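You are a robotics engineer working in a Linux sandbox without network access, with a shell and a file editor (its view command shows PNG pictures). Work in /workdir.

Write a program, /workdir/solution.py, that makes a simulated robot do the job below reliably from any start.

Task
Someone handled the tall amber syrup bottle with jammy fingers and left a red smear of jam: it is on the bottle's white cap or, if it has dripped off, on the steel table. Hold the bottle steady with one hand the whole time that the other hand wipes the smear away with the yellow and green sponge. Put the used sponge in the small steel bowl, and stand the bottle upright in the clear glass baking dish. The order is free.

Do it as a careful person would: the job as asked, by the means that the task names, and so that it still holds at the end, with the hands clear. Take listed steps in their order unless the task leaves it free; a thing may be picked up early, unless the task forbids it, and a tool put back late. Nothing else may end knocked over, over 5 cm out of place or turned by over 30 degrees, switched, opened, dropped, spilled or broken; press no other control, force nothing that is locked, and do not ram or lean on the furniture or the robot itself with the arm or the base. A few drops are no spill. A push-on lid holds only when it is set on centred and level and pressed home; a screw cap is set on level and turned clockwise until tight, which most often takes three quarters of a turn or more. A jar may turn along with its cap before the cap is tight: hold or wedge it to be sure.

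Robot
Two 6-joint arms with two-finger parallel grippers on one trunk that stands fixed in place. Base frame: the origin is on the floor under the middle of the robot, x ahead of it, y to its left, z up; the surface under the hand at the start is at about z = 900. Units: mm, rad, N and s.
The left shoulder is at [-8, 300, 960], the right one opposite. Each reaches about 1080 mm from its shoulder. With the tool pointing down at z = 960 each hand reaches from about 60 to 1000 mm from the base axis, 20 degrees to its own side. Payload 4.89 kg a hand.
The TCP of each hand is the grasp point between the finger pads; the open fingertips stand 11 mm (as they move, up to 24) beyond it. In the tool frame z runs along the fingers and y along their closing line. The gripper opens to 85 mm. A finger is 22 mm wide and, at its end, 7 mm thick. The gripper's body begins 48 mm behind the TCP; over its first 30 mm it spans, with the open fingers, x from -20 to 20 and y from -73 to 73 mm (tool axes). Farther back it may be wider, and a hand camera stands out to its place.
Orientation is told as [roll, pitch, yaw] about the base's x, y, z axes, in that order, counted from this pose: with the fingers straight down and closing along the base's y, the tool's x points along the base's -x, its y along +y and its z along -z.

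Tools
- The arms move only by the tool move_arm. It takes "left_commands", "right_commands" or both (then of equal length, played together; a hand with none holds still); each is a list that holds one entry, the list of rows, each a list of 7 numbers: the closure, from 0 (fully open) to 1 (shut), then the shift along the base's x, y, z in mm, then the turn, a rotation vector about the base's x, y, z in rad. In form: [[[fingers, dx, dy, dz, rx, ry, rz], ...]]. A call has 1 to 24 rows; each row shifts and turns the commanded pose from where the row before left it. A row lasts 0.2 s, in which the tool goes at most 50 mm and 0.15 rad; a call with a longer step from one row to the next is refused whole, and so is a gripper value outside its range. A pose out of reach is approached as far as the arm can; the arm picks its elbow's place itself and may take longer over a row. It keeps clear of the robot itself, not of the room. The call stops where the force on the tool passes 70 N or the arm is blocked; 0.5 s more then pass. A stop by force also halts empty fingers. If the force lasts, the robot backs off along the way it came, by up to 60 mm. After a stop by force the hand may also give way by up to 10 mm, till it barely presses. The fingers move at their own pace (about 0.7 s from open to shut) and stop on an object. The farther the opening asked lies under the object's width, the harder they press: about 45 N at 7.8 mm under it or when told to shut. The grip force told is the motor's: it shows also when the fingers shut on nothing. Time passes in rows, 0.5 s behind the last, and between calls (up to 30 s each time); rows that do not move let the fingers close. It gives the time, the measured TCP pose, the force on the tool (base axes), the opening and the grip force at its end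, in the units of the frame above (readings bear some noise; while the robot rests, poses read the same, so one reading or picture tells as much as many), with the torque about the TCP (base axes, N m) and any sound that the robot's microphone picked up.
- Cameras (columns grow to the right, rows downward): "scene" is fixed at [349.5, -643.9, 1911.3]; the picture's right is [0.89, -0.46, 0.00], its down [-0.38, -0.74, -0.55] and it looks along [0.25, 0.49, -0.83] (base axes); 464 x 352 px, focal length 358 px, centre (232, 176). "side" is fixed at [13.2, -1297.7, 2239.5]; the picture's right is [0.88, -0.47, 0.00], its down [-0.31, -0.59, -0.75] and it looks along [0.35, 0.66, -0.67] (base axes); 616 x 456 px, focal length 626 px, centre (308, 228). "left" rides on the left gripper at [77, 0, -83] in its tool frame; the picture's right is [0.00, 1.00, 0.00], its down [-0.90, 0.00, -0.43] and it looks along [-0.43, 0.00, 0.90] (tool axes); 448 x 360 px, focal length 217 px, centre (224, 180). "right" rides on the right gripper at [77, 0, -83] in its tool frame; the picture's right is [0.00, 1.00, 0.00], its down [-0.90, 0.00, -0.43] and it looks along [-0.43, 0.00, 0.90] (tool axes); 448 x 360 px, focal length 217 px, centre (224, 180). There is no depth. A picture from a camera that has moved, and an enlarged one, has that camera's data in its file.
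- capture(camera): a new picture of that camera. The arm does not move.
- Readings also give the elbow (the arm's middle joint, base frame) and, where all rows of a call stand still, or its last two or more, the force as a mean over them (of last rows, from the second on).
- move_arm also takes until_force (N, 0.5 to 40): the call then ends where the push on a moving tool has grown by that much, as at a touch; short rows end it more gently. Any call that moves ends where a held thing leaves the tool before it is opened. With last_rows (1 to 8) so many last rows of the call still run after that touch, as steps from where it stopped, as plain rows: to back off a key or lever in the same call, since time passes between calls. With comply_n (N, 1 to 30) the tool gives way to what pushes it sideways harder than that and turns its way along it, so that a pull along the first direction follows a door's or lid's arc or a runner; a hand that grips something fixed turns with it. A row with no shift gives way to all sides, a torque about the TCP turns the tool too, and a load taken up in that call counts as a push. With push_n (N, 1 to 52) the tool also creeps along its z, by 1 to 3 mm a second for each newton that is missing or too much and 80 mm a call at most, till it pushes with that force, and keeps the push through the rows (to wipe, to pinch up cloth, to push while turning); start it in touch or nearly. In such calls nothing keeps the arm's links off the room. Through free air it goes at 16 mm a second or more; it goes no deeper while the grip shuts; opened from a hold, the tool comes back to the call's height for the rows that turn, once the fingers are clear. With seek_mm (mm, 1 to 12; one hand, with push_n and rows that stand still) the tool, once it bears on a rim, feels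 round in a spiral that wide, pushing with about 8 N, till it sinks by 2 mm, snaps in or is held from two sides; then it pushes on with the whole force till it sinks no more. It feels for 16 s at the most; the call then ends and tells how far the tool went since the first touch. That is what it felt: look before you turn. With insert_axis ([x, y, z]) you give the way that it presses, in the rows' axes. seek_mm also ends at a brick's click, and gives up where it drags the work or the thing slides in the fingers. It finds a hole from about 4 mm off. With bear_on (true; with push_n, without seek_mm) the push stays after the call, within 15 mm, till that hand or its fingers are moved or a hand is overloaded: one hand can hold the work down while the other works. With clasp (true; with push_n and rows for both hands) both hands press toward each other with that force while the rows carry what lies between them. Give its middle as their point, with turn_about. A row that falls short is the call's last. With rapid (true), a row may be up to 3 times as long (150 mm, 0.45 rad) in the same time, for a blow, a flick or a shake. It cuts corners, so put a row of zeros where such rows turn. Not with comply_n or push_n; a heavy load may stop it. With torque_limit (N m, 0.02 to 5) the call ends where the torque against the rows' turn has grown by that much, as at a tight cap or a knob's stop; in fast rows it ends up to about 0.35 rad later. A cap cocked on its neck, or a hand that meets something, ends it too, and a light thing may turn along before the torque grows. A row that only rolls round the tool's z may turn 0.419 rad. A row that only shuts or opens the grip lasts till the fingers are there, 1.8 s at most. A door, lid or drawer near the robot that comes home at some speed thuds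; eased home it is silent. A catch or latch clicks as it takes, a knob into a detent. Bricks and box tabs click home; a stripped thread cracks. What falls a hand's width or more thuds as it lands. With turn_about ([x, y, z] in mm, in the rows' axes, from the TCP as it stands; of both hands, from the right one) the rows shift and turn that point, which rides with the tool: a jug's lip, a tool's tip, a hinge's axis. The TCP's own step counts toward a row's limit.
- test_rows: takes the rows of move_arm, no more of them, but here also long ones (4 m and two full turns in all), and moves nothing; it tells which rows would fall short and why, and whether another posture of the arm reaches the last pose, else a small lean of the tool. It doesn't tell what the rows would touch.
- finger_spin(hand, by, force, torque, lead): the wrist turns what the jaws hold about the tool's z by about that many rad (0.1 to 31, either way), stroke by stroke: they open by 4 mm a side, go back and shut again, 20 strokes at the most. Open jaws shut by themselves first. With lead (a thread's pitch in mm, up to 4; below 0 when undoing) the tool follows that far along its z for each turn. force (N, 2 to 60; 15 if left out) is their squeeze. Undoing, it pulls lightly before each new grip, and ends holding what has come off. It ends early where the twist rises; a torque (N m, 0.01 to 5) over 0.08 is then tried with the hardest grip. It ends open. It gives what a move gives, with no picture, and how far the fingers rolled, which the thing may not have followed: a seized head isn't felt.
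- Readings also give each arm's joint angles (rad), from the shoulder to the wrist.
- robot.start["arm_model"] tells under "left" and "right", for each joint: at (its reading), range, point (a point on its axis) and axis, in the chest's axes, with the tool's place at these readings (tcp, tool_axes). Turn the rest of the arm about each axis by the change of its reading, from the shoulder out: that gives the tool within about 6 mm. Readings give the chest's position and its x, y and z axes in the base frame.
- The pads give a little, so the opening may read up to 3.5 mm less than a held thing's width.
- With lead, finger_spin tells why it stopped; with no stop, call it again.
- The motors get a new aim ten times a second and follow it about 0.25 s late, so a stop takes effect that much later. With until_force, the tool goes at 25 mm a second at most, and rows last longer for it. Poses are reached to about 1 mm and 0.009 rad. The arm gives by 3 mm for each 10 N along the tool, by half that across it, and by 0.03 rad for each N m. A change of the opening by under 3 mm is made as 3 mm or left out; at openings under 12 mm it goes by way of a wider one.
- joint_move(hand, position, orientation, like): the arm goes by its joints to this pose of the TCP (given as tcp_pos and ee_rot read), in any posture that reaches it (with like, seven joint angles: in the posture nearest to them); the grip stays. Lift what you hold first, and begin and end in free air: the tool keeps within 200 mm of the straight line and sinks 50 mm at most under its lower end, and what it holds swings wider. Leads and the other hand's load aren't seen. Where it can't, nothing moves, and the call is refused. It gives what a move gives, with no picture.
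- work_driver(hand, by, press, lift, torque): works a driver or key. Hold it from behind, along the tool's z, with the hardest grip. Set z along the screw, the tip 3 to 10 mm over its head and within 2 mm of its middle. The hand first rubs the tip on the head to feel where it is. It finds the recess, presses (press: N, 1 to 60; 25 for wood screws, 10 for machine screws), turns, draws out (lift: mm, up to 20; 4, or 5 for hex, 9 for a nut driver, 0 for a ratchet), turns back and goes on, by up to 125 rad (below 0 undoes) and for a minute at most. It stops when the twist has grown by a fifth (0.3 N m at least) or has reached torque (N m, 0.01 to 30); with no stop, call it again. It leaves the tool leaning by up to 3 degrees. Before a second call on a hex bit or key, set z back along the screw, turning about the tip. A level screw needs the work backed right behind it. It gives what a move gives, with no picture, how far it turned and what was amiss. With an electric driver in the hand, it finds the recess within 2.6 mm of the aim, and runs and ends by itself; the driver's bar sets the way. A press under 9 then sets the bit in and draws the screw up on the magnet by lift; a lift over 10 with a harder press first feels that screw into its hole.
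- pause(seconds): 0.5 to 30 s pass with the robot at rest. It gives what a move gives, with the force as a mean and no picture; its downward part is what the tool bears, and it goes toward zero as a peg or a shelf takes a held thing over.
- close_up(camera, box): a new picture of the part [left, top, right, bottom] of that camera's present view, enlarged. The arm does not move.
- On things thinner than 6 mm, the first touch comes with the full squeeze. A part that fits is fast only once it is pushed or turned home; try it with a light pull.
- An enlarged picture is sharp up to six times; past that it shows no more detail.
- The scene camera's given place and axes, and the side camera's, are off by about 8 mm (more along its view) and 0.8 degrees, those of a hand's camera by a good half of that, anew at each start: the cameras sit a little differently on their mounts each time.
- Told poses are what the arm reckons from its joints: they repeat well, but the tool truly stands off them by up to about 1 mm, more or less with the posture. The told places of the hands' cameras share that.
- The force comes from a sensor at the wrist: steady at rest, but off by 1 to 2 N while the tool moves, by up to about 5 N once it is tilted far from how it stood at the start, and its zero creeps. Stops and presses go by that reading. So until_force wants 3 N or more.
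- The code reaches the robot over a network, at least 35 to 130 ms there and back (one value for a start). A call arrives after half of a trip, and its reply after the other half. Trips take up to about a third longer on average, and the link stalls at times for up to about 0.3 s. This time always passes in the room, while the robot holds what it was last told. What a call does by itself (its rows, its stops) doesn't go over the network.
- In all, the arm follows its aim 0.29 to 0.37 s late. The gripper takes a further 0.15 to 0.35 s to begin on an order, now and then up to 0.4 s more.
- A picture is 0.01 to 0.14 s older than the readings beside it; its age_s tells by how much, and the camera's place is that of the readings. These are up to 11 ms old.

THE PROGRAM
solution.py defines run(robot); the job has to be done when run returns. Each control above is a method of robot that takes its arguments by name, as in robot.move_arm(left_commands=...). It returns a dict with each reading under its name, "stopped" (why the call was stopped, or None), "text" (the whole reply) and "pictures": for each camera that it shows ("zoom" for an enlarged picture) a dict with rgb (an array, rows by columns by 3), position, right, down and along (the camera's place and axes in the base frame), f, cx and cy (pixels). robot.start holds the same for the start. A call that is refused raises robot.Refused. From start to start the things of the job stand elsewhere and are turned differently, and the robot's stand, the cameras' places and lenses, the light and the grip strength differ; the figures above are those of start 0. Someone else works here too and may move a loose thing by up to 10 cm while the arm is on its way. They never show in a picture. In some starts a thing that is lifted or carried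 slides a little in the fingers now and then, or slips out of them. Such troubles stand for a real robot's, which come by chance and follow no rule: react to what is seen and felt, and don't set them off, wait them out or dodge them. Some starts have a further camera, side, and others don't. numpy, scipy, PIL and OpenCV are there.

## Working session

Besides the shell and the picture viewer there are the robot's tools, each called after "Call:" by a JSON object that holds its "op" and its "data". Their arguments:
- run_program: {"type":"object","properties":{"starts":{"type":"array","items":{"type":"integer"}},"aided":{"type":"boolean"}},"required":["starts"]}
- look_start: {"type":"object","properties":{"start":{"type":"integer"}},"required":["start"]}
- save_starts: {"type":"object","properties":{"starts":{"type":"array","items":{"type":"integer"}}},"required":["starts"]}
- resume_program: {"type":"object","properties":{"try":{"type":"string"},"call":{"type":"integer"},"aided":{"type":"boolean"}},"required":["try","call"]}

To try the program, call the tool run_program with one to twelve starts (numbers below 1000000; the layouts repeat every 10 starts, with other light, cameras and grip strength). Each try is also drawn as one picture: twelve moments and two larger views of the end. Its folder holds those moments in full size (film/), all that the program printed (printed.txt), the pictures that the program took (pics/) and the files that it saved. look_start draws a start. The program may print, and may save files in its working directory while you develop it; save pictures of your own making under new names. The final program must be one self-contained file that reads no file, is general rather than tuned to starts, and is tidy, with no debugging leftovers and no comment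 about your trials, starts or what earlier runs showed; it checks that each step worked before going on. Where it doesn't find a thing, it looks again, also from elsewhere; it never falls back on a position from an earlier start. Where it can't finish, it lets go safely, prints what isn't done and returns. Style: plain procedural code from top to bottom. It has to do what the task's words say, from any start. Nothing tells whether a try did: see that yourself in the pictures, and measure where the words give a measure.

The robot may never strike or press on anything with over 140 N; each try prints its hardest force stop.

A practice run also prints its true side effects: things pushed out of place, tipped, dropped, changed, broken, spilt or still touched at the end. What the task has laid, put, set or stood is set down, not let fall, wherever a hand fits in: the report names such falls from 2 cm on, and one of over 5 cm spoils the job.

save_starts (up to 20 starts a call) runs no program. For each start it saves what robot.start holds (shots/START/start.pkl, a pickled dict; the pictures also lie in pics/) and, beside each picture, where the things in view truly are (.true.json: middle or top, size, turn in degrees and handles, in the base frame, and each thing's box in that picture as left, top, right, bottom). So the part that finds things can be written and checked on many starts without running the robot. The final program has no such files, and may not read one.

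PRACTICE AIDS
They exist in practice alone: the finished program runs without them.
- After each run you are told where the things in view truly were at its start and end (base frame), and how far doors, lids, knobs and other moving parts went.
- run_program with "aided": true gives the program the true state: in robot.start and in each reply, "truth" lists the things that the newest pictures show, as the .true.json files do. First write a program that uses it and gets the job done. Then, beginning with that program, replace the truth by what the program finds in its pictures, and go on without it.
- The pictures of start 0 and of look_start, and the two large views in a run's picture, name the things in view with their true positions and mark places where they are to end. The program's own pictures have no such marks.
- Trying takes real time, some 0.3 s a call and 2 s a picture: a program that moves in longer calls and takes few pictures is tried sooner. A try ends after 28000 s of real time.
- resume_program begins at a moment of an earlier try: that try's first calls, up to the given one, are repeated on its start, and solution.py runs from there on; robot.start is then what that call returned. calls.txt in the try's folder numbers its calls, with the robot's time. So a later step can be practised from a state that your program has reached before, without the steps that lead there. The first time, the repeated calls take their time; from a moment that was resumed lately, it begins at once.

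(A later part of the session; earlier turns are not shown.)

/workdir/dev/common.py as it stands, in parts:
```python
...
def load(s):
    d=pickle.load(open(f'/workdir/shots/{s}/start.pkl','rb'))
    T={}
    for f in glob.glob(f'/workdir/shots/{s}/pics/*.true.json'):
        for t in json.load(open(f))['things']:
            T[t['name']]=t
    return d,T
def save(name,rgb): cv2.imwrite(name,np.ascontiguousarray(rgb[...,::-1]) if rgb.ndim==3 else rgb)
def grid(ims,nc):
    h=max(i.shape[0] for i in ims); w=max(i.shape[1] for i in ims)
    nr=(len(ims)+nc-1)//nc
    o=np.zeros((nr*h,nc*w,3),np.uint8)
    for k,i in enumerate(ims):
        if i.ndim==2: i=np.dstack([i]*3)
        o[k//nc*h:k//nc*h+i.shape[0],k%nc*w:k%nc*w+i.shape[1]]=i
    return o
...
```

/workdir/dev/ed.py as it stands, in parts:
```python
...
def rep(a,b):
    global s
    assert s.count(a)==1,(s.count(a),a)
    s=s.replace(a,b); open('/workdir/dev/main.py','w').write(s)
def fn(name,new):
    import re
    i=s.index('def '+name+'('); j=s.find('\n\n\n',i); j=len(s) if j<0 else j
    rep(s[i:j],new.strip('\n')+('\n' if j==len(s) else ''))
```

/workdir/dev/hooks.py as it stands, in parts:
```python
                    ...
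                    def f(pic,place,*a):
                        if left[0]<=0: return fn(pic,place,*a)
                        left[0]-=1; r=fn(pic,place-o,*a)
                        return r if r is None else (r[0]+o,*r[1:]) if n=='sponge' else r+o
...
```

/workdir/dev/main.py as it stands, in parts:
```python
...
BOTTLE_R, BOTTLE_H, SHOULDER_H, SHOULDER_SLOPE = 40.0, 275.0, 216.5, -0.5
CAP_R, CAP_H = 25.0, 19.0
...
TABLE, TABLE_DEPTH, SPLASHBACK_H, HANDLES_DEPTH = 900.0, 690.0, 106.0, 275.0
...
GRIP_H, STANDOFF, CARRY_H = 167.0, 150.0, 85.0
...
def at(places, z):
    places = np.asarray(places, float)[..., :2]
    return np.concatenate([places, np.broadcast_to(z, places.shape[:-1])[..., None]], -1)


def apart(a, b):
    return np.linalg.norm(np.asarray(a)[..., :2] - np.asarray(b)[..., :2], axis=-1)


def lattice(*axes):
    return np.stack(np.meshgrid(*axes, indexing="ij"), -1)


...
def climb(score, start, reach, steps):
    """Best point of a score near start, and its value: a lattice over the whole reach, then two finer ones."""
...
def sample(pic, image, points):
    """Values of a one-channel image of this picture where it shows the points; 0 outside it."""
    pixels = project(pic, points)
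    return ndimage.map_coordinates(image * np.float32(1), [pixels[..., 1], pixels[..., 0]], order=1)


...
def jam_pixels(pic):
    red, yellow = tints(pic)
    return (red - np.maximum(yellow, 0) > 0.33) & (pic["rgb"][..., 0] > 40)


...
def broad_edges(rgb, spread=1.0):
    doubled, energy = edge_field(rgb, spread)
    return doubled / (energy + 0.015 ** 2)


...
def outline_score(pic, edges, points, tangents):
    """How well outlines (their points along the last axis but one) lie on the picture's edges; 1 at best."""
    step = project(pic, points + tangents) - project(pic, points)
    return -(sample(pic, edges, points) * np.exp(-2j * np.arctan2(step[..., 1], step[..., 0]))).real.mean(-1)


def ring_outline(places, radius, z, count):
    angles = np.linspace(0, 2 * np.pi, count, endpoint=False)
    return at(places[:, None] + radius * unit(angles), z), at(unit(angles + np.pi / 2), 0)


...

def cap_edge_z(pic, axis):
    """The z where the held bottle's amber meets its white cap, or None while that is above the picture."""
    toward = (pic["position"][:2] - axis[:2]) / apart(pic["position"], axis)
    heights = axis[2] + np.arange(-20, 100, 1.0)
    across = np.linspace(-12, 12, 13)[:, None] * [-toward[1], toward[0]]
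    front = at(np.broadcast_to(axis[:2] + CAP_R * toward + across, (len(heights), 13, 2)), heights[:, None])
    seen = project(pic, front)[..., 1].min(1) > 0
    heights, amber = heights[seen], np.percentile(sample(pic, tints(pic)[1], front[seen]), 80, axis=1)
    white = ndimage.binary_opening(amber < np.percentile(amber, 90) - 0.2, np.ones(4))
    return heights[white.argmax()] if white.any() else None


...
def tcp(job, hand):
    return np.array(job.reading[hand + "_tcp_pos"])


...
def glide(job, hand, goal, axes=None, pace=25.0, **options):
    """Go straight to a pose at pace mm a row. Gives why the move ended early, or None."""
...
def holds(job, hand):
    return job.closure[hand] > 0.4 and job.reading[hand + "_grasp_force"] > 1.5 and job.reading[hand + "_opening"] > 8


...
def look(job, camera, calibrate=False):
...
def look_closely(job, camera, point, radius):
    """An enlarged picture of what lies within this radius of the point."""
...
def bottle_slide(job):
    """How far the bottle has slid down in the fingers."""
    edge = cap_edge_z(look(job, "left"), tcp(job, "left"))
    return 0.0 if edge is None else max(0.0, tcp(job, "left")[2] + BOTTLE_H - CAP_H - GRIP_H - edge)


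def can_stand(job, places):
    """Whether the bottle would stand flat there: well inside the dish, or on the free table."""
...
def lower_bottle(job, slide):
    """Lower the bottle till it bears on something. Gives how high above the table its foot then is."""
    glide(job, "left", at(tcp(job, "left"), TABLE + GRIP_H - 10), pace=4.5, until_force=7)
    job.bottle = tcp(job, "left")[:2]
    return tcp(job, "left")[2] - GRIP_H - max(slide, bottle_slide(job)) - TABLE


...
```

```bash
cd /workdir && cat -n dev/main.py | sed -n 500,1000p
```

```text
   500	    size = np.array(pic["rgb"].shape[1::-1])
   501	    half = np.minimum(size / size[1] * pic["f"] * radius / np.linalg.norm(point - pic["position"]), size / 2)
   502	    middle = np.clip(project(pic, point), half, size - half)
   503	    box = np.r_[middle - half, middle + half].astype(int).tolist()
   504	    return placed(job, camera, job.robot.close_up(camera=camera, box=box)["pictures"]["zoom"])
   505	
   506	
   507	def look_toward(job, target, y):
   508	    """Pictures from the fixed cameras and from the right hand, held high at this y and aimed at the target."""
   509	    place = np.array([job.wall - 500, y])
   510	    yaw = np.clip(np.arctan2(*(target[:2] - place + [100, 0])[::-1]), -1.1, 1.1)
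   511	    tilt = np.arctan2((target[:2] - place) @ unit(yaw) + 100, VIEW_Z - TABLE - 40)
   512	    if not holds(job, "right"):  # with a sponge in the hand only the top of the picture is free
   513	        tilt -= 0.4
   514	    travel(job, at(place, VIEW_Z), yaw, np.clip(tilt, 0, 0.8))
   515	    return [look(job, camera) for camera in ["right"] + job.fixed_cameras]
   516	
   517	
   518	def views(job, near=None):
   519	    """(Target, y) for look_toward: first round the place where a thing was last seen, then all over the table."""
   520	    everywhere = [(np.array([job.wall - depth, y]), stand) for depth, y, stand in
   521	                  ((250, -250, -300), (300, 150, -100), (400, -450, -200), (580, -100, -250))]
   522	    if near is None:
   523	        return everywhere
   524	    return [(near, y) for y in sorted((-100, -300), key=lambda y: abs(y - near[1]))] + everywhere
   525	
   526	
   527	def search(job, name, near=None):
   528	    for target, y in views(job, near):
   529	        place = locate(job, name, look_toward(job, target, y))
   530	        if place is not None:
   531	            return place
   532	    raise RuntimeError(f"the {name} wasn't found")
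   533	
   534	
   535	def survey(job):
   536	    """Look over the table with both hands; find the furniture and the things, and calibrate the hands' cameras."""
   537	    for hand, y in (("left", 210), ("right", -230)):
   538	        move(job, hand, np.array([320, y, VIEW_Z]), TOOL_DOWN)
   539	    job.wall = fit_splashback([look(job, hand, calibrate=True) for hand in BASES])
   540	    for hand in BASES:
   541	        move(job, hand, tcp(job, hand) + [60, 0, 0], Rotation.from_euler("y", -0.3).as_matrix() @ TOOL_DOWN)
   542	    pics = [look(job, camera) for camera in [*BASES, *job.fixed_cameras]]
   543	    for name in ("bottle", "dish", "bowl", "sponge"):
   544	        place = locate(job, name, pics)
   545	        setattr(job, name, search(job, name) if place is None else place)
   546	    job.table_jam = jam_on_table(job, pics, 2)
   547	    job.cap_jam = jam_on_cap(job, pics)
   548	
   549	
   550	# ---------------------------------------------------------------- the bottle
   551	
   552	def line_up(job, back, z):
   553	    return at(job.bottle - back * unit(job.heading), z), level_axes(job.heading)
   554	
   555	
   556	def withdraw_left(job):
   557	    """Open the left hand, draw it straight back from the bottle and raise it."""
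   558	    set_opening(job, "left", WIDE_OPEN)
   559	    settle(job)
   560	    here = tcp(job, "left")
   561	    back = np.clip(STANDOFF - (job.bottle - here[:2]) @ unit(job.heading), 0, STANDOFF)
   562	    move(job, "left", here - at(back * unit(job.heading), 0), pace=12)
   563	    move(job, "left", at(tcp(job, "left"), HIGH_Z))
   564	
   565	
   566	def approach_bottle(job):
   567	    """Bring the open fingers round the bottle, looking on the way. False if it isn't where it was thought to be."""
   568	    grip_z = TABLE + GRIP_H
   569	    for back, z, tolerance in ((STANDOFF, HIGH_Z, 20), (STANDOFF, grip_z, 20), (105, grip_z, 20), (70, grip_z, 15),
   570	                               (40, grip_z, 7)):
   571	        if z == HIGH_Z:
   572	            move(job, "left", *line_up(job, back, z))
   573	        elif glide(job, "left", *line_up(job, back, z), until_force=6):
   574	            return False
   575	        place = fit_bottle(look(job, "left", calibrate=True), job.bottle)
   576	        if place is None or apart(place, job.bottle) > tolerance:
   577	            return False
   578	        job.bottle = place
   579	    for back in (25, 0):  # the fingers have 2.5 mm to spare, so the line is put right at each stage
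   580	        if glide(job, "left", *line_up(job, back, grip_z), pace=5, until_force=5):
   581	            return False
   582	        settle(job)
   583	    return True
   584	
   585	
   586	def take_bottle(job):
   587	    if job.heading is None:  # turn the wrist over, so that it stays above the level tool
   588	        job.heading = -0.35
   589	        angles = Rotation.from_matrix(level_axes(job.heading) @ TOOL_DOWN).as_euler("xyz")
   590	        job.reading = job.robot.joint_move(hand="left", position=[420, 190, HIGH_Z + 50], orientation=angles.tolist(),
   591	                                           like=[0.1, -0.4, 0, 1.8, -0.2, -1.3, 0])
   592	    for _ in range(5):
   593	        heading = left_heading(job, job.bottle)
   594	        if heading is None:
   595	            raise RuntimeError("the left hand can't get at the bottle")
   596	        job.heading = heading
   597	        if approach_bottle(job):
   598	            set_opening(job, "left", 0)
   599	            if holds(job, "left") and abs(job.reading["left_opening"] - 2 * BOTTLE_R) < 5:
   600	                return
   601	        withdraw_left(job)
   602	        place = fit_bottle(look(job, "left"), job.bottle)
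   603	        job.bottle = search(job, "bottle", job.bottle) if place is None else place
   604	    raise RuntimeError("the bottle couldn't be gripped")
   605	
   606	
   607	def bottle_slide(job):
   608	    """How far the bottle has slid down in the fingers."""
   609	    edge = cap_edge_z(look(job, "left"), tcp(job, "left"))
   610	    return 0.0 if edge is None else max(0.0, tcp(job, "left")[2] + BOTTLE_H - CAP_H - GRIP_H - edge)
   611	
   612	
   613	def can_stand(job, places):
   614	    """Whether the bottle would stand flat there: well inside the dish, or on the free table."""
   615	    beyond = outside_dish(places, job.dish)
   616	    free = (beyond > BOTTLE_R + 8) & (apart(places, job.bowl) > BOWL_R + 50)
   617	    if job.sponge is not None:
   618	        free &= apart(places, job.sponge) > 100
   619	    return (beyond < -BOTTLE_R - 30) | free
   620	
   621	
   622	def lower_bottle(job, slide):
   623	    """Lower the bottle till it bears on something. Gives how high above the table its foot then is."""
   624	    glide(job, "left", at(tcp(job, "left"), TABLE + GRIP_H - 10), pace=4.5, until_force=7)
   625	    job.bottle = tcp(job, "left")[:2]
   626	    return tcp(job, "left")[2] - GRIP_H - max(slide, bottle_slide(job)) - TABLE
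   627	
   628	
   629	def carry_bottle(job, goal):
   630	    """Carry the bottle to above the goal in short legs, watching it in the fingers. Gives how far it has slid."""
   631	    for _ in range(40):
   632	        slide, here = bottle_slide(job), tcp(job, "left")
   633	        job.bottle = here[:2]
   634	        within_dish = max(outside_dish(np.array([here[:2], goal]), job.dish)) < -BOTTLE_R - 15
   635	        height = TABLE + GRIP_H + slide + (20 if within_dish else CARRY_H)
   636	        stands = here[2] - GRIP_H - slide < TABLE + 6
   637	        if holds(job, "left") and slide > 25 and not stands and can_stand(job, here) and apart(here, goal) > 5:
   638	            stands = lower_bottle(job, slide) < 18
   639	            if not stands:
   640	                glide(job, "left", here, pace=12)
   641	        if not holds(job, "left") or slide > 25 and stands:
   642	            withdraw_left(job)
   643	            take_bottle(job)
   644	        elif here[2] < height - 6:
   645	            glide(job, "left", at(here, min(height, here[2] + 45)), level_axes(job.heading), pace=12)
   646	        elif apart(here, goal) > 5:
   647	            share = 1 / np.ceil(apart(here, goal) / 70)
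   648	            job.heading += share * (left_heading(job, goal) - job.heading)
   649	            step = at(share * (goal - here[:2]), 0)
   650	            if glide(job, "left", here + step, level_axes(job.heading), pace=5, until_force=5):
   651	                glide(job, "left", tcp(job, "left") - 6 * step / np.linalg.norm(step))
   652	        else:
   653	            return slide
   654	    raise RuntimeError("the bottle couldn't be carried")
   655	
   656	
   657	def shift_bottle(job, suits):
   658	    """Stand the bottle on the nearest free place that suits(place, heading), and keep hold of it."""
   659	    places = lattice(np.arange(job.wall - TABLE_DEPTH + 110, job.wall - 100, 25), np.arange(-150, 400, 25.0)).reshape(-1, 2)
   660	    places = places[can_stand(job, places) & (outside_dish(places, job.dish) > BOTTLE_R + 25)
   661	                    & ((places[:, 0] < job.wall - 330) | (places[:, 1] < 200))]
   662	    for place in sorted([*places, job.dish[:2]], key=lambda p: apart(p, job.bottle)):
   663	        heading = left_heading(job, place)
   664	        if heading is not None and (apart(job.table_jam, place) > BOTTLE_R + 20).all() and suits(place, heading):
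   665	            look_toward(job, place, -300)
   666	            if lower_bottle(job, carry_bottle(job, place)) < 18:
   667	                if bottle_slide(job) > 25:
   668	                    withdraw_left(job)
   669	                    take_bottle(job)
   670	                return
   671	            carry_bottle(job, place)
   672	            job.dish = search(job, "dish", job.dish)
   673	    raise RuntimeError("there is no free place for the bottle")
   674	
   675	
   676	def make_room(job, place, yaws, reaches=(0,)):
   677	    """The yaw at which the right hand has room at this place and so far ahead of it. If need be the bottle gives way."""
   678	    def gaps(bottle, heading):
   679	        return np.array([min(room_for_hand(job, place + reach * unit(yaw), yaw, bottle, heading) for reach in reaches)
   680	                         for yaw in yaws])
   681	
   682	    if holds(job, "left") and gaps(job.bottle, job.heading).max() < 5:
   683	        shift_bottle(job, lambda bottle, heading: gaps(bottle, heading).max() > 15)
   684	    return yaws[np.minimum(gaps(job.bottle, job.heading), 30).argmax()]
   685	
   686	
   687	def stand_bottle(job):
   688	    for _ in range(6):
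   689	        look_toward(job, job.dish, -230)
   690	        if not holds(job, "left"):
   691	            take_bottle(job)
   692	        goal = job.dish[:2]
   693	        if left_heading(job, goal) is None:
   694	            raise RuntimeError("the left hand can't get at the dish")
   695	        carry_bottle(job, goal)
   696	        job.dish = search(job, "dish", job.dish)
   697	        if outside_dish(goal, job.dish) > -BOTTLE_R - 45 or lower_bottle(job, carry_bottle(job, goal)) > 18:
   698	            continue
   699	        withdraw_left(job)
   700	        pic = look(job, "left")
   701	        place = fit_bottle(pic, job.bottle)
   702	        job.bottle = search(job, "bottle", job.bottle) if place is None else place
   703	        dish = locate(job, "dish", [pic] + [look(job, camera) for camera in ["right"] + job.fixed_cameras])
   704	        job.dish = search(job, "dish", job.dish) if dish is None else dish
   705	        if outside_dish(job.bottle, job.dish) < -BOTTLE_R - 5:
   706	            return
   707	    raise RuntimeError("the bottle didn't come to stand in the dish")
   708	
   709	
   710	# ---------------------------------------------------------------- the sponge
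   711	
   712	def sponge_shift(job):
   713	    """How far the held sponge sticks out toward the camera, beyond what a grip in its middle would give."""
   714	    length, _, height = job.sponge_size
   715	    pic, reaches = look(job, "right"), np.arange(-10, 110, 1.0)
   716	    line = tcp(job, "right") + at(np.outer(reaches, [1, 0]), job.hang - height) @ tool_axes(job, "right").T
   717	    green, yellow = [ndimage.median_filter(sample(pic, pixels, line), 9) > 0.5 for pixels in sponge_pixels(pic)]
   718	    return reaches[green if green.any() else yellow].max(initial=0) - length / 2 - 5
   719	
   720	
   721	def lay_sponge(job, floor):
   722	    """Lower the sponge till it bears on something, let it go if that is this floor, and raise the hand."""
   723	    here = tcp(job, "right")
   724	    glide(job, "right", at(here, floor + job.hang - 14), pace=4, until_force=3)
   725	    if tcp(job, "right")[2] < floor + job.hang + 12 + 30 * np.hypot(*tool_axes(job, "right")[:2, 2]):
   726	        set_opening(job, "right", job.sponge_size[1] + 12)
   727	        job.sponge = here[:2]
   728	    move(job, "right", here, pace=15)
   729	
   730	
   731	def let_go_of_sponge(job):
   732	    if holds(job, "right"):
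   733	        places = lattice(np.arange(400, 700, 50.0), lane_y(job.bottle) - np.arange(0, 150, 50.0)).reshape(-1, 2)
   734	        free = np.minimum(apart(places, job.bowl) - BOWL_R, outside_dish(places, job.dish))
   735	        travel(job, at(places[np.minimum(free, 110).argmax()], LOW_Z), 0.0, job.tilt)
   736	        lay_sponge(job, TABLE)
   737	
   738	
   739	def seek_lost_sponge(job):
   740	    near = tcp(job, "right")
   741	    set_opening(job, "right", WIDE_OPEN)
   742	    pic = look_toward(job, job.bottle, -230)[0]
   743	    over_cap = at(job.bottle + lattice(*[np.arange(-30, 31, 5.0)] * 2), TABLE + BOTTLE_H + SPONGE_LIES[0, 2])
   744	    return job.bottle if sample(pic, sponge_pixels(pic)[0], over_cap).mean() > 0.25 else search(job, "sponge", near)
   745	
   746	
   747	def floor_under(job, place):
   748	    """The z of what bears a sponge at this place: the cap, the bowl's inside, the bowl's rim or the table."""
   749	    bearers = ((job.bottle, 40, BOTTLE_H), (job.bowl, 30, BOWL_SEAT), (job.bowl, 75, BOWL_H))
   750	    return TABLE + next((height for middle, radius, height in bearers if apart(place, middle) < radius), 0.0)
   751	
   752	
   753	def take_sponge(job):
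   754	    """See that the right hand holds the sponge by its middle. A lost one is sought, a shifted one is gripped anew."""
   755	    for _ in range(5):
   756	        if holds(job, "right") and abs(sponge_shift(job)) < 15:
   757	            return
   758	        let_go_of_sponge(job)
   759	        if job.sponge is None:
   760	            job.sponge = seek_lost_sponge(job)
   761	        pick_sponge(job)
   762	    raise RuntimeError("the sponge doesn't stay in the hand")
   763	
   764	
   765	def pick_sponge(job):
   766	    yaws = HAND_YAWS
   767	    for _ in range(12):
   768	        floor = floor_under(job, job.sponge)
   769	        above = max(LOW_Z, floor + 90)
   770	        travel(job, at(job.sponge, above), make_room(job, job.sponge, yaws) if above < HIGH_Z else yaws[0])
   771	        if job.reading["right_opening"] < 70:
   772	            set_opening(job, "right", WIDE_OPEN)
   773	        seen = fit_sponge(look(job, "right"), job.sponge, floor)
   774	        if seen is None:
   775	            job.sponge, yaws = search(job, "sponge", job.sponge), HAND_YAWS
   776	            continue
   777	        job.sponge, yaw, job.sponge_size = seen
   778	        yaws = sorted([y for y in yaw % np.pi - [0, np.pi] if abs(y) < 2.4], key=abs)
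   779	        twist = (yaw - job.yaw + np.pi / 2) % np.pi - np.pi / 2
   780	        if apart(job.sponge, tcp(job, "right")) > 12 or abs(twist) > 0.15:
   781	            continue
   782	        travel(job, at(job.sponge, above), job.yaw + twist)
   783	        (_, width, height), axes = job.sponge_size, tool_axes(job, "right")
   784	        set_opening(job, "right", width + (20 if floor == TABLE else 12))
   785	        grip = at(job.sponge, floor + max(height - 2, 24 + 45 * abs(axes[2, 1])))
   786	        glide(job, "right", grip, pace=5, until_force=6)
   787	        if tcp(job, "right")[2] < grip[2] + 5:
   788	            job.hang = tcp(job, "right")[2] - floor + SPONGE_SINK
   789	            job.tilt = np.arcsin(axes[:2, 2] @ unit(job.yaw))
   790	            set_opening(job, "right", 0.67 * width)
   791	        move(job, "right", at(job.sponge, above), pace=15)
   792	        if holds(job, "right"):
   793	            job.sponge = None
   794	            return
   795	    raise RuntimeError("the sponge couldn't be gripped")
   796	
   797	
   798	def circles(radius, sink=0.0):
   799	    """Rows for three small circles that begin and end in their middle."""
   800	    way = np.vstack([[0, 0], radius * unit(np.linspace(0, 6 * np.pi, 22)), [0, 0]])
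   801	    return np.pad(at(np.diff(way, axis=0), -sink / (len(way) - 1)), ((0, 0), (0, 3)))
   802	
   803	
   804	def scrub(job, spot):
   805	    """Wipe round this point. The sponge comes down slowly, so that it takes the jam up and doesn't squeeze it out."""
   806	    if not holds(job, "left"):
   807	        raise RuntimeError("the bottle isn't held")
   808	    clear_z = tcp(job, "right")[2]
   809	    move(job, "right", at(spot, clear_z), down_axes(job, spot, job.yaw, job.tilt))
   810	    touched = not holds(job, "right") or glide(job, "right", spot + (job.hang + 15) * UP, pace=5, until_force=4)
   811	    while not touched and holds(job, "right") and tcp(job, "right")[2] > spot[2] + job.hang - 8:
   812	        touched = send(job, "right", circles(3, sink=3), until_force=3)
   813	    for radius in (3, 6, 10, 10):
   814	        if not holds(job, "right") or send(job, "right", circles(radius), push_n=WIPE_FORCE):
   815	            break
   816	    move(job, "right", at(tcp(job, "right"), clear_z), pace=15)
   817	
   818	
   819	def cap_dirt(job):
   820	    """The middle of the cap and the places on it that aren't white, from the right hand's camera above it."""
   821	    pic = look_closely(job, "right", at(job.bottle, TABLE + BOTTLE_H), 55)
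   822	    middle, score = fit_cap(pic, job.bottle)
   823	    if score < 0.4:
   824	        raise RuntimeError("the cap can't be seen")
   825	    places = middle + lattice(*[np.arange(-CAP_R, CAP_R, 0.5)] * 2)
   826	    places = places[apart(places, middle) < CAP_R - 3.5]
   827	    green = sample(pic, cv2.GaussianBlur(pic["rgb"][..., 1], (0, 0), 1.5), at(places, TABLE + BOTTLE_H))
   828	    return middle, places[green < 0.85 * np.percentile(green, 75)]
   829	
   830	
   831	def wipe_cap(job):
   832	    def within_reach(place, margin):
   833	        return place[0] + margin < job.wall - HANDLES_DEPTH - 70 and apart(place, BASES["right"]) + margin < HIGH_REACH
   834	
   835	    wipes = 0
   836	    for _ in range(10):
   837	        take_sponge(job)
   838	        if not within_reach(job.bottle, 0):
   839	            shift_bottle(job, lambda place, _: within_reach(place, 15))
   840	        travel(job, at(job.bottle - [0, CAMERA_OFFSET], HIGH_Z + max(job.hang - 38, 0)), -np.pi / 2)
   841	        middle, dirt = cap_dirt(job)
   842	        if len(dirt) < 4 and (wipes or len(job.table_jam)):
   843	            return
   844	        if holds(job, "right"):
   845	            aim = middle if not wipes or len(dirt) < 4 else (middle + dirt[apart(dirt, middle).argmax()]) / 2
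   846	            scrub(job, at(aim, TABLE + BOTTLE_H))
   847	            wipes += holds(job, "right")
   848	    raise RuntimeError("jam is left on the cap")
   849	
   850	
   851	def wipe_table(job):
   852	    """Look at each place where jam was seen, wipe what is there and look again, till none is left."""
   853	    for _ in range(14):
   854	        if not len(job.table_jam):
   855	            return
   856	        take_sponge(job)
   857	        spot = job.table_jam[apart(job.table_jam, np.median(job.table_jam, 0)).argmin()]
   858	        yaw = make_room(job, spot, HAND_YAWS, (-10, CAMERA_OFFSET))
   859	        travel(job, at(spot + CAMERA_OFFSET * unit(yaw), LOW_Z), yaw)
   860	        seen = jam_on_table(job, [look(job, "right")], 1)
   861	        job.table_jam = np.vstack([job.table_jam[apart(job.table_jam, spot) > 45], seen[apart(seen, spot) < 90]])
   862	        near = seen[apart(seen, spot) < 35]
   863	        if len(near) and holds(job, "right"):
   864	            aim = (near.min(0) + near.max(0)) / 2
   865	            if room_for_hand(job, aim, yaw, job.bottle, job.heading) < 5:
   866	                aim = spot
   867	            scrub(job, at(aim, TABLE))
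   868	    raise RuntimeError("jam is left on the table")
   869	
   870	
   871	def find_smear(job):
   872	    """With the bottle held, see where the jam is. If it shows nowhere, look from elsewhere and move the bottle aside."""
   873	    first_place = job.bottle
   874	    for moved in (False, True):
   875	        if moved:
   876	            shift_bottle(job, lambda place, _: place[1] > first_place[1] + 180)
   877	        for target, y in [(first_place, -230)] + views(job, first_place):
   878	            pics = look_toward(job, target, y)
   879	            job.cap_jam |= jam_on_cap(job, pics)
   880	            seen = jam_on_table(job, pics, 2) if job.cap_jam else jam_on_table(job, pics[:1], 1)
   881	            job.table_jam = np.vstack([job.table_jam, seen])
   882	            if job.cap_jam or len(job.table_jam):
   883	                return
   884	    raise RuntimeError("the smear wasn't found")
   885	
   886	
   887	def wipe_smear(job):
   888	    take_bottle(job)
   889	    find_smear(job)
   890	    if job.cap_jam:
   891	        wipe_cap(job)
   892	        job.table_jam = np.vstack([job.table_jam, jam_on_table(job, look_toward(job, job.bottle, -300), 2)])
   893	    wipe_table(job)
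   894	
   895	
   896	def stow_sponge(job):
   897	    for _ in range(10):
   898	        take_sponge(job)
   899	        leaning = down_axes(job, job.bowl, 0)[1, 2] < -0.14
   900	        yaws = [1.3, 0.6, 0.0] if leaning else HAND_YAWS
   901	        travel(job, at(job.bowl, LOW_Z), make_room(job, job.bowl, yaws), job.tilt)
   902	        place = fit_bowl(look(job, "right"), job.bowl)
   903	        job.bowl = search(job, "bowl", job.bowl) if place is None else place
   904	        if place is None or apart(place, tcp(job, "right")) > 10 or not holds(job, "right"):
   905	            continue
   906	        travel(job, at(job.bowl - (job.hang - 16) * tool_axes(job, "right")[:2, 2], LOW_Z), job.yaw, job.tilt)
   907	        lay_sponge(job, TABLE + BOWL_SEAT)
   908	        if holds(job, "right"):
   909	            continue
   910	        pic = look(job, "right")
   911	        seen, place = fit_sponge(pic, job.bowl, TABLE + BOWL_SEAT), fit_bowl(pic, job.bowl)
   912	        job.bowl = search(job, "bowl", job.bowl) if place is None else place
   913	        job.sponge = search(job, "sponge", job.bowl) if seen is None else seen[0]
   914	        if apart(job.sponge, job.bowl) < 30:
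   915	            return
   916	    raise RuntimeError("the sponge didn't come to lie in the bowl")
   917	
   918	
   919	# ---------------------------------------------------------------- the job
   920	
   921	def let_go_of_bottle(job):
   922	    if holds(job, "left"):
   923	        lower_bottle(job, 0.0)
   924	        withdraw_left(job)
   925	
   926	
   927	def attempt(job, step, aim):
   928	    try:
   929	        step(job)
   930	    except (RuntimeError, job.robot.Refused) as trouble:
   931	        print(f"Not done: {aim} ({trouble}).")
   932	        return False
   933	    return True
   934	
   935	
   936	def run(robot):
   937	    job = SimpleNamespace(robot=robot, reading=robot.start, closure={"left": 0.0, "right": 0.0}, camera_error={},
   938	                          fixed_cameras=[c for c in robot.start["pictures"] if c not in BASES],
   939	                          bottle=np.zeros(2), heading=None, yaw=0.0)
   940	    if not attempt(job, survey, "the whole job"):
   941	        return
   942	    done = [attempt(job, wipe_smear, "wiping the smear away"), attempt(job, stow_sponge, "putting the sponge in the bowl")]
   943	    attempt(job, let_go_of_sponge, "laying the sponge down")
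   944	    done.append(attempt(job, stand_bottle, "standing the bottle in the dish"))
   945	    attempt(job, let_go_of_bottle, "setting the bottle down")
   946	    if all(done):
   947	        print("Done: the smear is wiped away, the sponge lies in the bowl and the bottle stands in the dish.")
```

```bash
cd /workdir/dev && cat t12.py; echo ------; cat t13.py; echo -----; cat ed.py; echo ----; cat build.sh; ls; ls ../runs
```

```text
from common import *
from main import *
import main
from multiprocessing import Pool
def one(r):
    out=[]; s=int(r.split('start')[-1]); rng=np.random.default_rng(len(r)+s)
    C=calibrated(pickle.load(open(r+'/log.pkl','rb')))
    for v,g0 in (('dark',0.65),('bright',1.35)):
        G={c:g0*rng.uniform(.9,1.1,3) for c in('left','right','scene','side')}; G['zoom']=G['right']
        mod=lambda p:dict(p,rgb=np.clip(p['rgb']*G[p['cam']]+rng.normal(0,1.5,p['rgb'].shape),0,255).astype(np.uint8))
        Q=[mod(p) for p in C if p['tag']=='survey' and p['cam']!='side'][2:5]; T={k:np.array(t['centre'][:2]) for k,t in Q[-1]['T'].items()}
        job=SimpleNamespace(wall=911+OFF[s%10])
        for n in('bottle','dish','bowl','sponge'):
            f=locate(job,n,Q); out.append(((n,v),r,999 if f is None else apart(f,T[n]))); setattr(job,n,np.r_[T[n],0][:2+(n=='dish')] if f is None else f)
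        out+=[(('capjam',v),r,jam_on_cap(job,Q)),(('tablejam',v),r,len(jam_on_table(job,Q,2)))]
        Z=[p for p in C if p['cam']=='zoom']
        for k,p in (('dirty',Z[0]),('clean',Z[-1])):
            main.look_closely=lambda *a:mod(p); job.bottle=np.array(p['T']['bottle']['centre'][:2])
            try: out.append(((k,v),r,len(cap_dirt(job)[1])))
            except RuntimeError: out.append(((k,v),r,-1))
        for p in C:
            if p['tag']=='bottle_slide':
                main.look=lambda *a:mod(p); job.reading=p['st']
                out.append((('slide err',v),r,bottle_slide(job)-(p['st']['left_tcp_pos'][2]-p['T']['bottle']['centre'][2]-29.5)))
    return out
R=sum(Pool(2).map(one,sorted(glob.glob('/workdir/runs/01[56]_*')+glob.glob('/workdir/runs/009_*'))),[])
for k in sorted({r[0] for r in R}):
    A=sorted((float(r[2]),r[1][-8:]) for r in R if r[0]==k); f=lambda A:' '.join('%.0f(%s)'%a for a in A)
    print(k,len(A),f(A[:2]),'med %.0f'%A[len(A)//2][0],f(A[-3:]))
------
from common import *
from main import *
import main
S=[];Z=[]
for r in sorted(glob.glob('/workdir/runs/01[03567]_*')+glob.glob('/workdir/runs/00[89]_*')):
    if r.endswith(('010_start5','013_start5')): continue
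    for p in calibrated(pickle.load(open(r+'/log.pkl','rb'))):
        p['run']=r[-12:]
        if p['tag']=='bottle_slide': S.append(p)
        if p['cam']=='zoom': Z.append(p)
pickle.dump((S,Z),open('sz.pkl','wb'))
rng=np.random.default_rng(0); ims=[]
def mod(p,g): return dict(p,rgb=np.clip(p['rgb']*g*rng.uniform(.9,1.1,3)+rng.normal(0,1.5,p['rgb'].shape),0,255).astype(np.uint8))
n=0
for p in S:
    q=mod(p,1.4); main.look=lambda *a:q
    e=bottle_slide(SimpleNamespace(reading=p['st']))-(p['st']['left_tcp_pos'][2]-p['T']['bottle']['centre'][2]-29.5)
    if abs(e)>12:
        n+=1
        if len(ims)<3: ims.append(q['rgb']); print(p['run'],e)
print(n,len(S)); ims+=[p['rgb'] for p in S if p['st']['left_opening']<60][:1]
for p in Z:
    q=mod(p,0.65); c=np.array(p['T']['bottle']['centre'][:2]); m,s=fit_cap(q,c); m0,s0=fit_cap(p,c)
    if apart(m,m0)>1.5 and len(ims)<8:
        print(p['run'],m-c,round(s,2),m0-c,round(s0,2)); im=q['rgb'].copy()
        for u in project(q,ring_outline(m[None],25,1175,36)[0][0]): cv2.circle(im,tuple(np.round(u).astype(int).tolist()),2,(0,255,255),-1)
        ims.append(im)
save('o.png',cv2.resize(grid(ims,4),None,fx=0.7,fy=0.7,interpolation=cv2.INTER_AREA))
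-----
s=open('/workdir/dev/main.py').read()
def rep(a,b):
    global s
    assert s.count(a)==1,(s.count(a),a)
    s=s.replace(a,b); open('/workdir/dev/main.py','w').write(s)
def fn(name,new):
    import re
    i=s.index('def '+name+'('); j=s.find('\n\n\n',i); j=len(s) if j<0 else j
    rep(s[i:j],new.strip('\n')+('\n' if j==len(s) else ''))
----
# usage: build.sh [extra files]  -> dev build with logging wrapper
cd /workdir/dev; cat main.py wrap.py "$@" > ../solution.py; python3 -m py_compile ../solution.py
_scen.py
aided1.py
aided2.py
an.py
an.sh
bp.pkl
build.sh
cab.py
capsheet.py
common.py
ed.py
g_left.png
g_right.png
g_scene.png
g_side.png
hooks.py
kin.py
lg.sh
logsheet.py
main.py
main_v1.py
mess.py
mkwipe.py
o.png
scen.py
see.py
sheet.py
sz.pkl
t1.py
t10.py
t11.py
t12.py
t13.py
t14.py
t2.py
t3.py
t4.py
t5.py
t6.py
t7.py
t8.py
t9.py
w1.txt
wrap.py
003_start0
004_start0
005_start0
006_start1
006_start10
006_start2
006_start3
006_start4
006_start5
006_start6
006_start7
006_start8
006_start9
007_start1
008_start2
008_start7
008_start9
009_start11
009_start13
009_start14
009_start15
009_start16
009_start18
009_start20
009_start9
010_start0
010_start1
010_start3
010_start4
010_start5
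010_start6
010_start7
010_start8
011_start0
012_start0
012_start4
013_start0
013_start1
013_start3
013_start4
013_start5
013_start6
014_start0
015_start101
015_start102
015_start103
015_start104
015_start105
015_start106
015_start107
015_start108
015_start109
015_start110
015_start117
015_start119
016_start0
016_start1
016_start2
016_start3
016_start4
016_start5
017_start0
017_start1
017_start3
017_start4
017_start7
017_start8
017_start9
```

```bash
cd /workdir/dev && cp main.py main_v2.py && cat t14.py; python3 - <<'E'
from common import *
from main import *
import main
S,Z=pickle.load(open('sz.pkl','rb'))
print(len(S),len(Z))
import collections
for p in S:
    tr=p['st']['left_tcp_pos'][2]-p['T']['bottle']['centre'][2]-29.5
    if tr>20:
        main.look=lambda *a:p
        print(p['run'],round(tr),p['st']['left_opening'],round(bottle_slide(SimpleNamespace(reading=p['st']))))
E
```

```text
from common import *
from main import *
S,Z=pickle.load(open('sz.pkl','rb'))
o=[]
for p in Z[1::2]:
    c=np.array(p['T']['bottle']['centre'][:2]); e=broad_edges(p['rgb'],2.0)
    b,s=climb(lambda x:outline_score(p,e,*ring_outline(x[:,:2],24+x[:,2,None,None]/3,1175,72)),[*c,0],7,15)
    o.append('%s r%.1f s%.2f e%.1f'%(p['run'].replace('start','')[-7:],24+b[2]/3,s,apart(b,c)))
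print(' | '.join(o))
for r in sorted(glob.glob('/workdir/runs/009_*')+glob.glob('/workdir/runs/01[56]_*')):
    L=pickle.load(open(r+'/log.pkl','rb')); o=[]
    for h in('left','right'):
        E=np.array([camera_error(e[2],np.array(e[4][h+'_tcp_pos']),rot(e[4],h)) for e in L if e[0] in('start','survey') and e[1]==h])
        if np.ptp(E,axis=0).max()>2.5: print(r[-12:],h,*E)
627 90
s/008_start2 35 78.0 34
s/008_start2 35 78.0 33
s/008_start9 48 78.0 39
/009_start15 43 78.0 38
/009_start16 34 78.1 34
/009_start16 33 78.1 33
s/010_start8 86 54.4 81
s/010_start8 32 78.8 30
s/010_start8 31 78.8 30
s/013_start6 27 78.0 28
s/013_start6 27 78.0 28
s/016_start0 87 53.7 79
s/016_start1 87 53.1 83
s/016_start1 28 78.7 27
s/016_start1 28 78.7 27
s/016_start2 30 78.0 30
s/016_start2 30 78.0 30
s/016_start2 30 78.0 30
s/016_start2 34 78.0 35
s/016_start2 35 78.0 35
s/016_start2 34 78.0 34
s/016_start3 30 78.4 32
s/016_start3 30 78.4 31
s/016_start3 30 78.4 31
s/016_start3 30 78.4 31
s/016_start3 30 78.4 31
s/016_start3 30 78.4 32
s/017_start1 48 78.7 45
```

```bash
cd /workdir/dev && python3 - <<'E'
from ed import *
fn('fit_cap','''
def fit_cap(pic, expected):
    """Middle and radius of the cap as an enlarged picture from above shows it, or None."""
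    edges = broad_edges(pic["rgb"], 2.0)
    fits = [(*climb(lambda p: outline_score(pic, edges, *ring_outline(p, radius, TABLE + BOTTLE_H, 72)), expected, 15, 31),
             radius) for radius in CAP_R + np.arange(-3, 2.6, 0.5)]
    middle, score, radius = max(fits, key=lambda fit: fit[1])
    return (middle, radius) if score > 0.5 else None
''')
fn('cap_dirt','''
def cap_dirt(job):
    """The middle of the cap and the places on it that aren't white, from the right hand's camera above it."""
    pic = look_closely(job, "right", at(job.bottle, TABLE + BOTTLE_H), 55)
    cap = fit_cap(pic, job.bottle)
    if cap is None:
        raise RuntimeError("the cap can't be seen")
    middle, radius = cap
    places = middle + lattice(*[np.arange(-radius, radius, 0.5)] * 2)
    places = places[apart(places, middle) < radius - 3]
    green = sample(pic, cv2.GaussianBlur(pic["rgb"][..., 1], (0, 0), 1.5), at(places, TABLE + BOTTLE_H))
    return middle, places[green < 0.85 * np.percentile(green, 75)]
''')
rep('''def cap_edge_z(pic, axis):
    """The z where the held bottle's amber meets its white cap, or None while that is above the picture."""''',
'''def cap_edge_z(pic, axis, lowest):
    """The z, over lowest, where the held bottle's amber meets its white cap, or None while that is above the picture."""''')
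rep('''np.ones(4))
    return heights''','''np.ones(4)) & (heights > lowest)
    return heights''')
fn('bottle_slide','''
def bottle_slide(job):
    """How far the bottle has slid down in the fingers."""
    pic, here = look(job, "left"), tcp(job, "left")
    by_the_body = job.reading["left_opening"] > 2 * BOTTLE_R - 5
    edge = cap_edge_z(pic, here, here[2] + (25 if by_the_body else -25))
    return 0.0 if edge is None else max(0.0, here[2] + BOTTLE_H - CAP_H - GRIP_H - edge)
''')
rep('''        stands = here[2] - GRIP_H - slide < TABLE + 6
        if holds(job, "left") and slide > 25 and not stands and can_stand(job, here) and apart(here, goal) > 5:
            stands = lower_bottle(job, slide) < 18
            if not stands:
                glide(job, "left", here, pace=12)
        if not holds(job, "left") or slide > 25 and stands:
''','''        may_stand = here[2] - GRIP_H - slide < TABLE + 6 or can_stand(job, here) and apart(here, goal) > 5
        stands = False
        if holds(job, "left") and slide > 25 and may_stand:
            stands = lower_bottle(job, slide) < 18
            if not stands:
                glide(job, "left", here, pace=12)
        if stands or not holds(job, "left"):
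''')
E
time python3 t12.py
```

```text
('bottle', 'bright') 26 1(6_start0) 1(start103) med 4 5(start102) 6(6_start5) 6(_start15)
('bottle', 'dark') 26 1(6_start0) 1(start103) med 4 5(start102) 6(6_start5) 7(_start15)
('bowl', 'bright') 26 2(start117) 3(_start13) med 8 9(6_start0) 14(start105) 15(start102)
('bowl', 'dark') 26 2(start117) 3(_start13) med 8 9(start119) 14(start105) 15(start102)
('capjam', 'bright') 26 1(6_start0) 1(6_start1) med 1 1(start110) 1(start117) 1(start119)
('capjam', 'dark') 26 1(6_start0) 1(6_start1) med 1 1(start110) 1(start117) 1(start119)
('clean', 'bright') 26 0(6_start0) 0(6_start1) med 0 0(start110) 0(start117) 0(start119)
('clean', 'dark') 26 0(6_start0) 0(6_start1) med 0 0(start110) 0(start117) 0(start119)
('dirty', 'bright') 26 1827(_start14) 1851(6_start2) med 2272 2582(_start13) 2592(start103) 2624(start105)
('dirty', 'dark') 26 2006(6_start2) 2007(_start18) med 2286 2573(_start13) 2625(start105) 2664(start103)
('dish', 'bright') 26 1(start106) 1(_start14) med 6 8(_start11) 9(start105) 11(start107)
('dish', 'dark') 26 1(start106) 1(start119) med 6 9(start102) 10(start103) 11(start107)
('slide err', 'bright') 281 -8(6_start0) -5(start109) med -0 4(6_start2) 4(6_start2) 4(6_start2)
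('slide err', 'dark') 281 -8(6_start0) -5(_start15) med -0 4(6_start2) 4(6_start2) 4(6_start2)
('sponge', 'bright') 26 4(9_start9) 4(_start14) med 8 16(_start16) 22(start106) 29(start102)
('sponge', 'dark') 26 4(9_start9) 4(_start14) med 8 16(_start16) 22(start106) 29(start102)
('tablejam', 'bright') 26 0(6_start0) 0(6_start1) med 0 0(start110) 0(start117) 0(start119)
('tablejam', 'dark') 26 0(6_start0) 0(6_start1) med 0 0(start110) 0(start117) 0(start119)
real	3m41.601s
user	6m31.128s
sys	0m12.606s
```

```bash
cd /workdir/dev && cat > t15.py <<'E'
from common import *
from main import *
import main,time
S,Z=pickle.load(open('sz.pkl','rb'))
rng=np.random.default_rng(1)
def mod(p,g): return dict(p,rgb=np.clip(p['rgb']*g*rng.uniform(.9,1.1,3)+rng.normal(0,1.5,p['rgb'].shape),0,255).astype(np.uint8))
R=[]
for p in Z:
    c=np.array(p['T']['bottle']['centre'][:2])
    for g in (1,):
        q=p if g==1 else mod(p,g)
        t=time.time()
        edges = broad_edges(q["rgb"], 2.0)
        fits = [(*climb(lambda x: outline_score(q, edges, *ring_outline(x, radius, TABLE + BOTTLE_H, 72)), c, 15, 31),radius) for radius in CAP_R + np.arange(-3, 2.6, 0.5)]
        m,s,r=max(fits,key=lambda f:f[1]); t=time.time()-t
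        main.look_closely=lambda *a:q
        n=len(cap_dirt(SimpleNamespace(bottle=c))[1])
        R.append((s,r,apart(m,c),n,p['run'],t))
R.sort()
for r in R[:10]: print(r)
print(np.percentile([r[1] for r in R],[0,10,50,90,100]),np.percentile([r[2] for r in R],[0,10,50,90,100]))
print(sorted(r[3] for r in R))
E
python3 t15.py
```

```text
(np.float64(0.9421937379806242), np.float64(23.0), np.float64(3.269764215458256), 2001, 's/016_start2', 0.30519938468933105)
(np.float64(0.9424473502410642), np.float64(23.5), np.float64(3.1130946058048306), 2129, 's/016_start3', 0.3480362892150879)
(np.float64(0.9426434531977649), np.float64(22.5), np.float64(3.2356043952357925), 2009, 's/008_start2', 0.20767498016357422)
(np.float64(0.9427460729371062), np.float64(22.5), np.float64(4.625479621444153), 2019, '/009_start14', 0.20516085624694824)
(np.float64(0.9432173445797112), np.float64(23.0), np.float64(3.224137361899312), 0, 's/008_start2', 0.1837139129638672)
(np.float64(0.9444448083820526), np.float64(24.0), np.float64(2.335977337958776), 0, '015_start104', 0.24726581573486328)
(np.float64(0.944496430551092), np.float64(24.0), np.float64(5.179494231469571), 2250, 's/010_start1', 0.19154763221740723)
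(np.float64(0.9446095674320705), np.float64(23.5), np.float64(3.545123585231973), 2124, 's/013_start3', 0.34156322479248047)
(np.float64(0.9446258816977647), np.float64(23.5), np.float64(3.0510067150546414), 0, 's/016_start3', 0.29831409454345703)
(np.float64(0.944721941282412), np.float64(24.0), np.float64(5.217491947499475), 0, 's/016_start1', 0.19581079483032227)
[22.5 23.  24.2 25.5 26. ] [1.7 2.9 4.4 6.3 9.1]
[0, 0, 0, 0, 0, 0, 0, 0, 0, 0, 0, 0, 0, 0, 0, 0, 0, 0, 0, 0, 0, 0, 0, 0, 0, 0, 0, 0, 0, 0, 0, 0, 0, 0, 0, 0, 0, 0, 0, 0, 0, 0, 0, 0, 1068, 1912, 2001, 2009, 2017, 2019, 2058, 2094, 2119, 2121, 2124, 2129, 2152, 2163, 2203, 2207, 2224, 2227, 2232, 2233, 2237, 2250, 2277, 2278, 2286, 2307, 2313, 2320, 2322, 2330, 2330, 2332, 2335, 2337, 2338, 2370, 2399, 2415, 2450, 2458, 2459, 2464, 2558, 2570, 2627, 2659]
```

```bash
cd /workdir/dev && cat > t16.py <<'E'
from common import *
from main import *
import main,time
S,Z=pickle.load(open('sz.pkl','rb'))
rng=np.random.default_rng(1)
def mod(p,g): return dict(p,rgb=np.clip(p['rgb']*g*rng.uniform(.9,1.1,3)+rng.normal(0,1.5,p['rgb'].shape),0,255).astype(np.uint8))
R=[];ims=[]
for p in Z:
    c=np.array(p['T']['bottle']['centre'][:2])
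    for g in (1,0.65,1.35):
        q=p if g==1 else mod(p,g)
        m,r=fit_cap(q,c)
        places = m + lattice(*[np.arange(-r, r, 0.5)] * 2)
        places=places[apart(places,m)<r]
        green = sample(q, cv2.GaussianBlur(q["rgb"][..., 1], (0, 0), 1.5), at(places, TABLE + BOTTLE_H))
        red=sample(q,jam_pixels(q),at(places,TABLE+BOTTLE_H))>0.5
        d=green<0.85*np.percentile(green,75)
        n=[int((d&(apart(places,m)<r-k)).sum()) for k in (3,2.5,2,1.5)]
        if n[0]<50: R.append((g,int(red.sum()),*n))
        if n[0]<50 and g==1 and len(ims)<12: ims.append(q['rgb'])
R=np.array(R)
for g in (1,.65,1.35): print(g,R[R[:,0]==g].max(0),(R[R[:,0]==g]>0).sum(0))
save('o.png',cv2.resize(grid(ims,4),None,fx=0.6,fy=0.6,interpolation=cv2.INTER_AREA))
E
python3 t16.py
```

```text
1 [1. 0. 0. 0. 0. 0.] [44  0  0  0  0  0]
0.65 [0.7 0.  0.  0.  0.  0. ] [44  0  0  0  0  0]
1.35 [1.4 0.  0.  0.  0.  0. ] [44  0  0  0  0  0]
```

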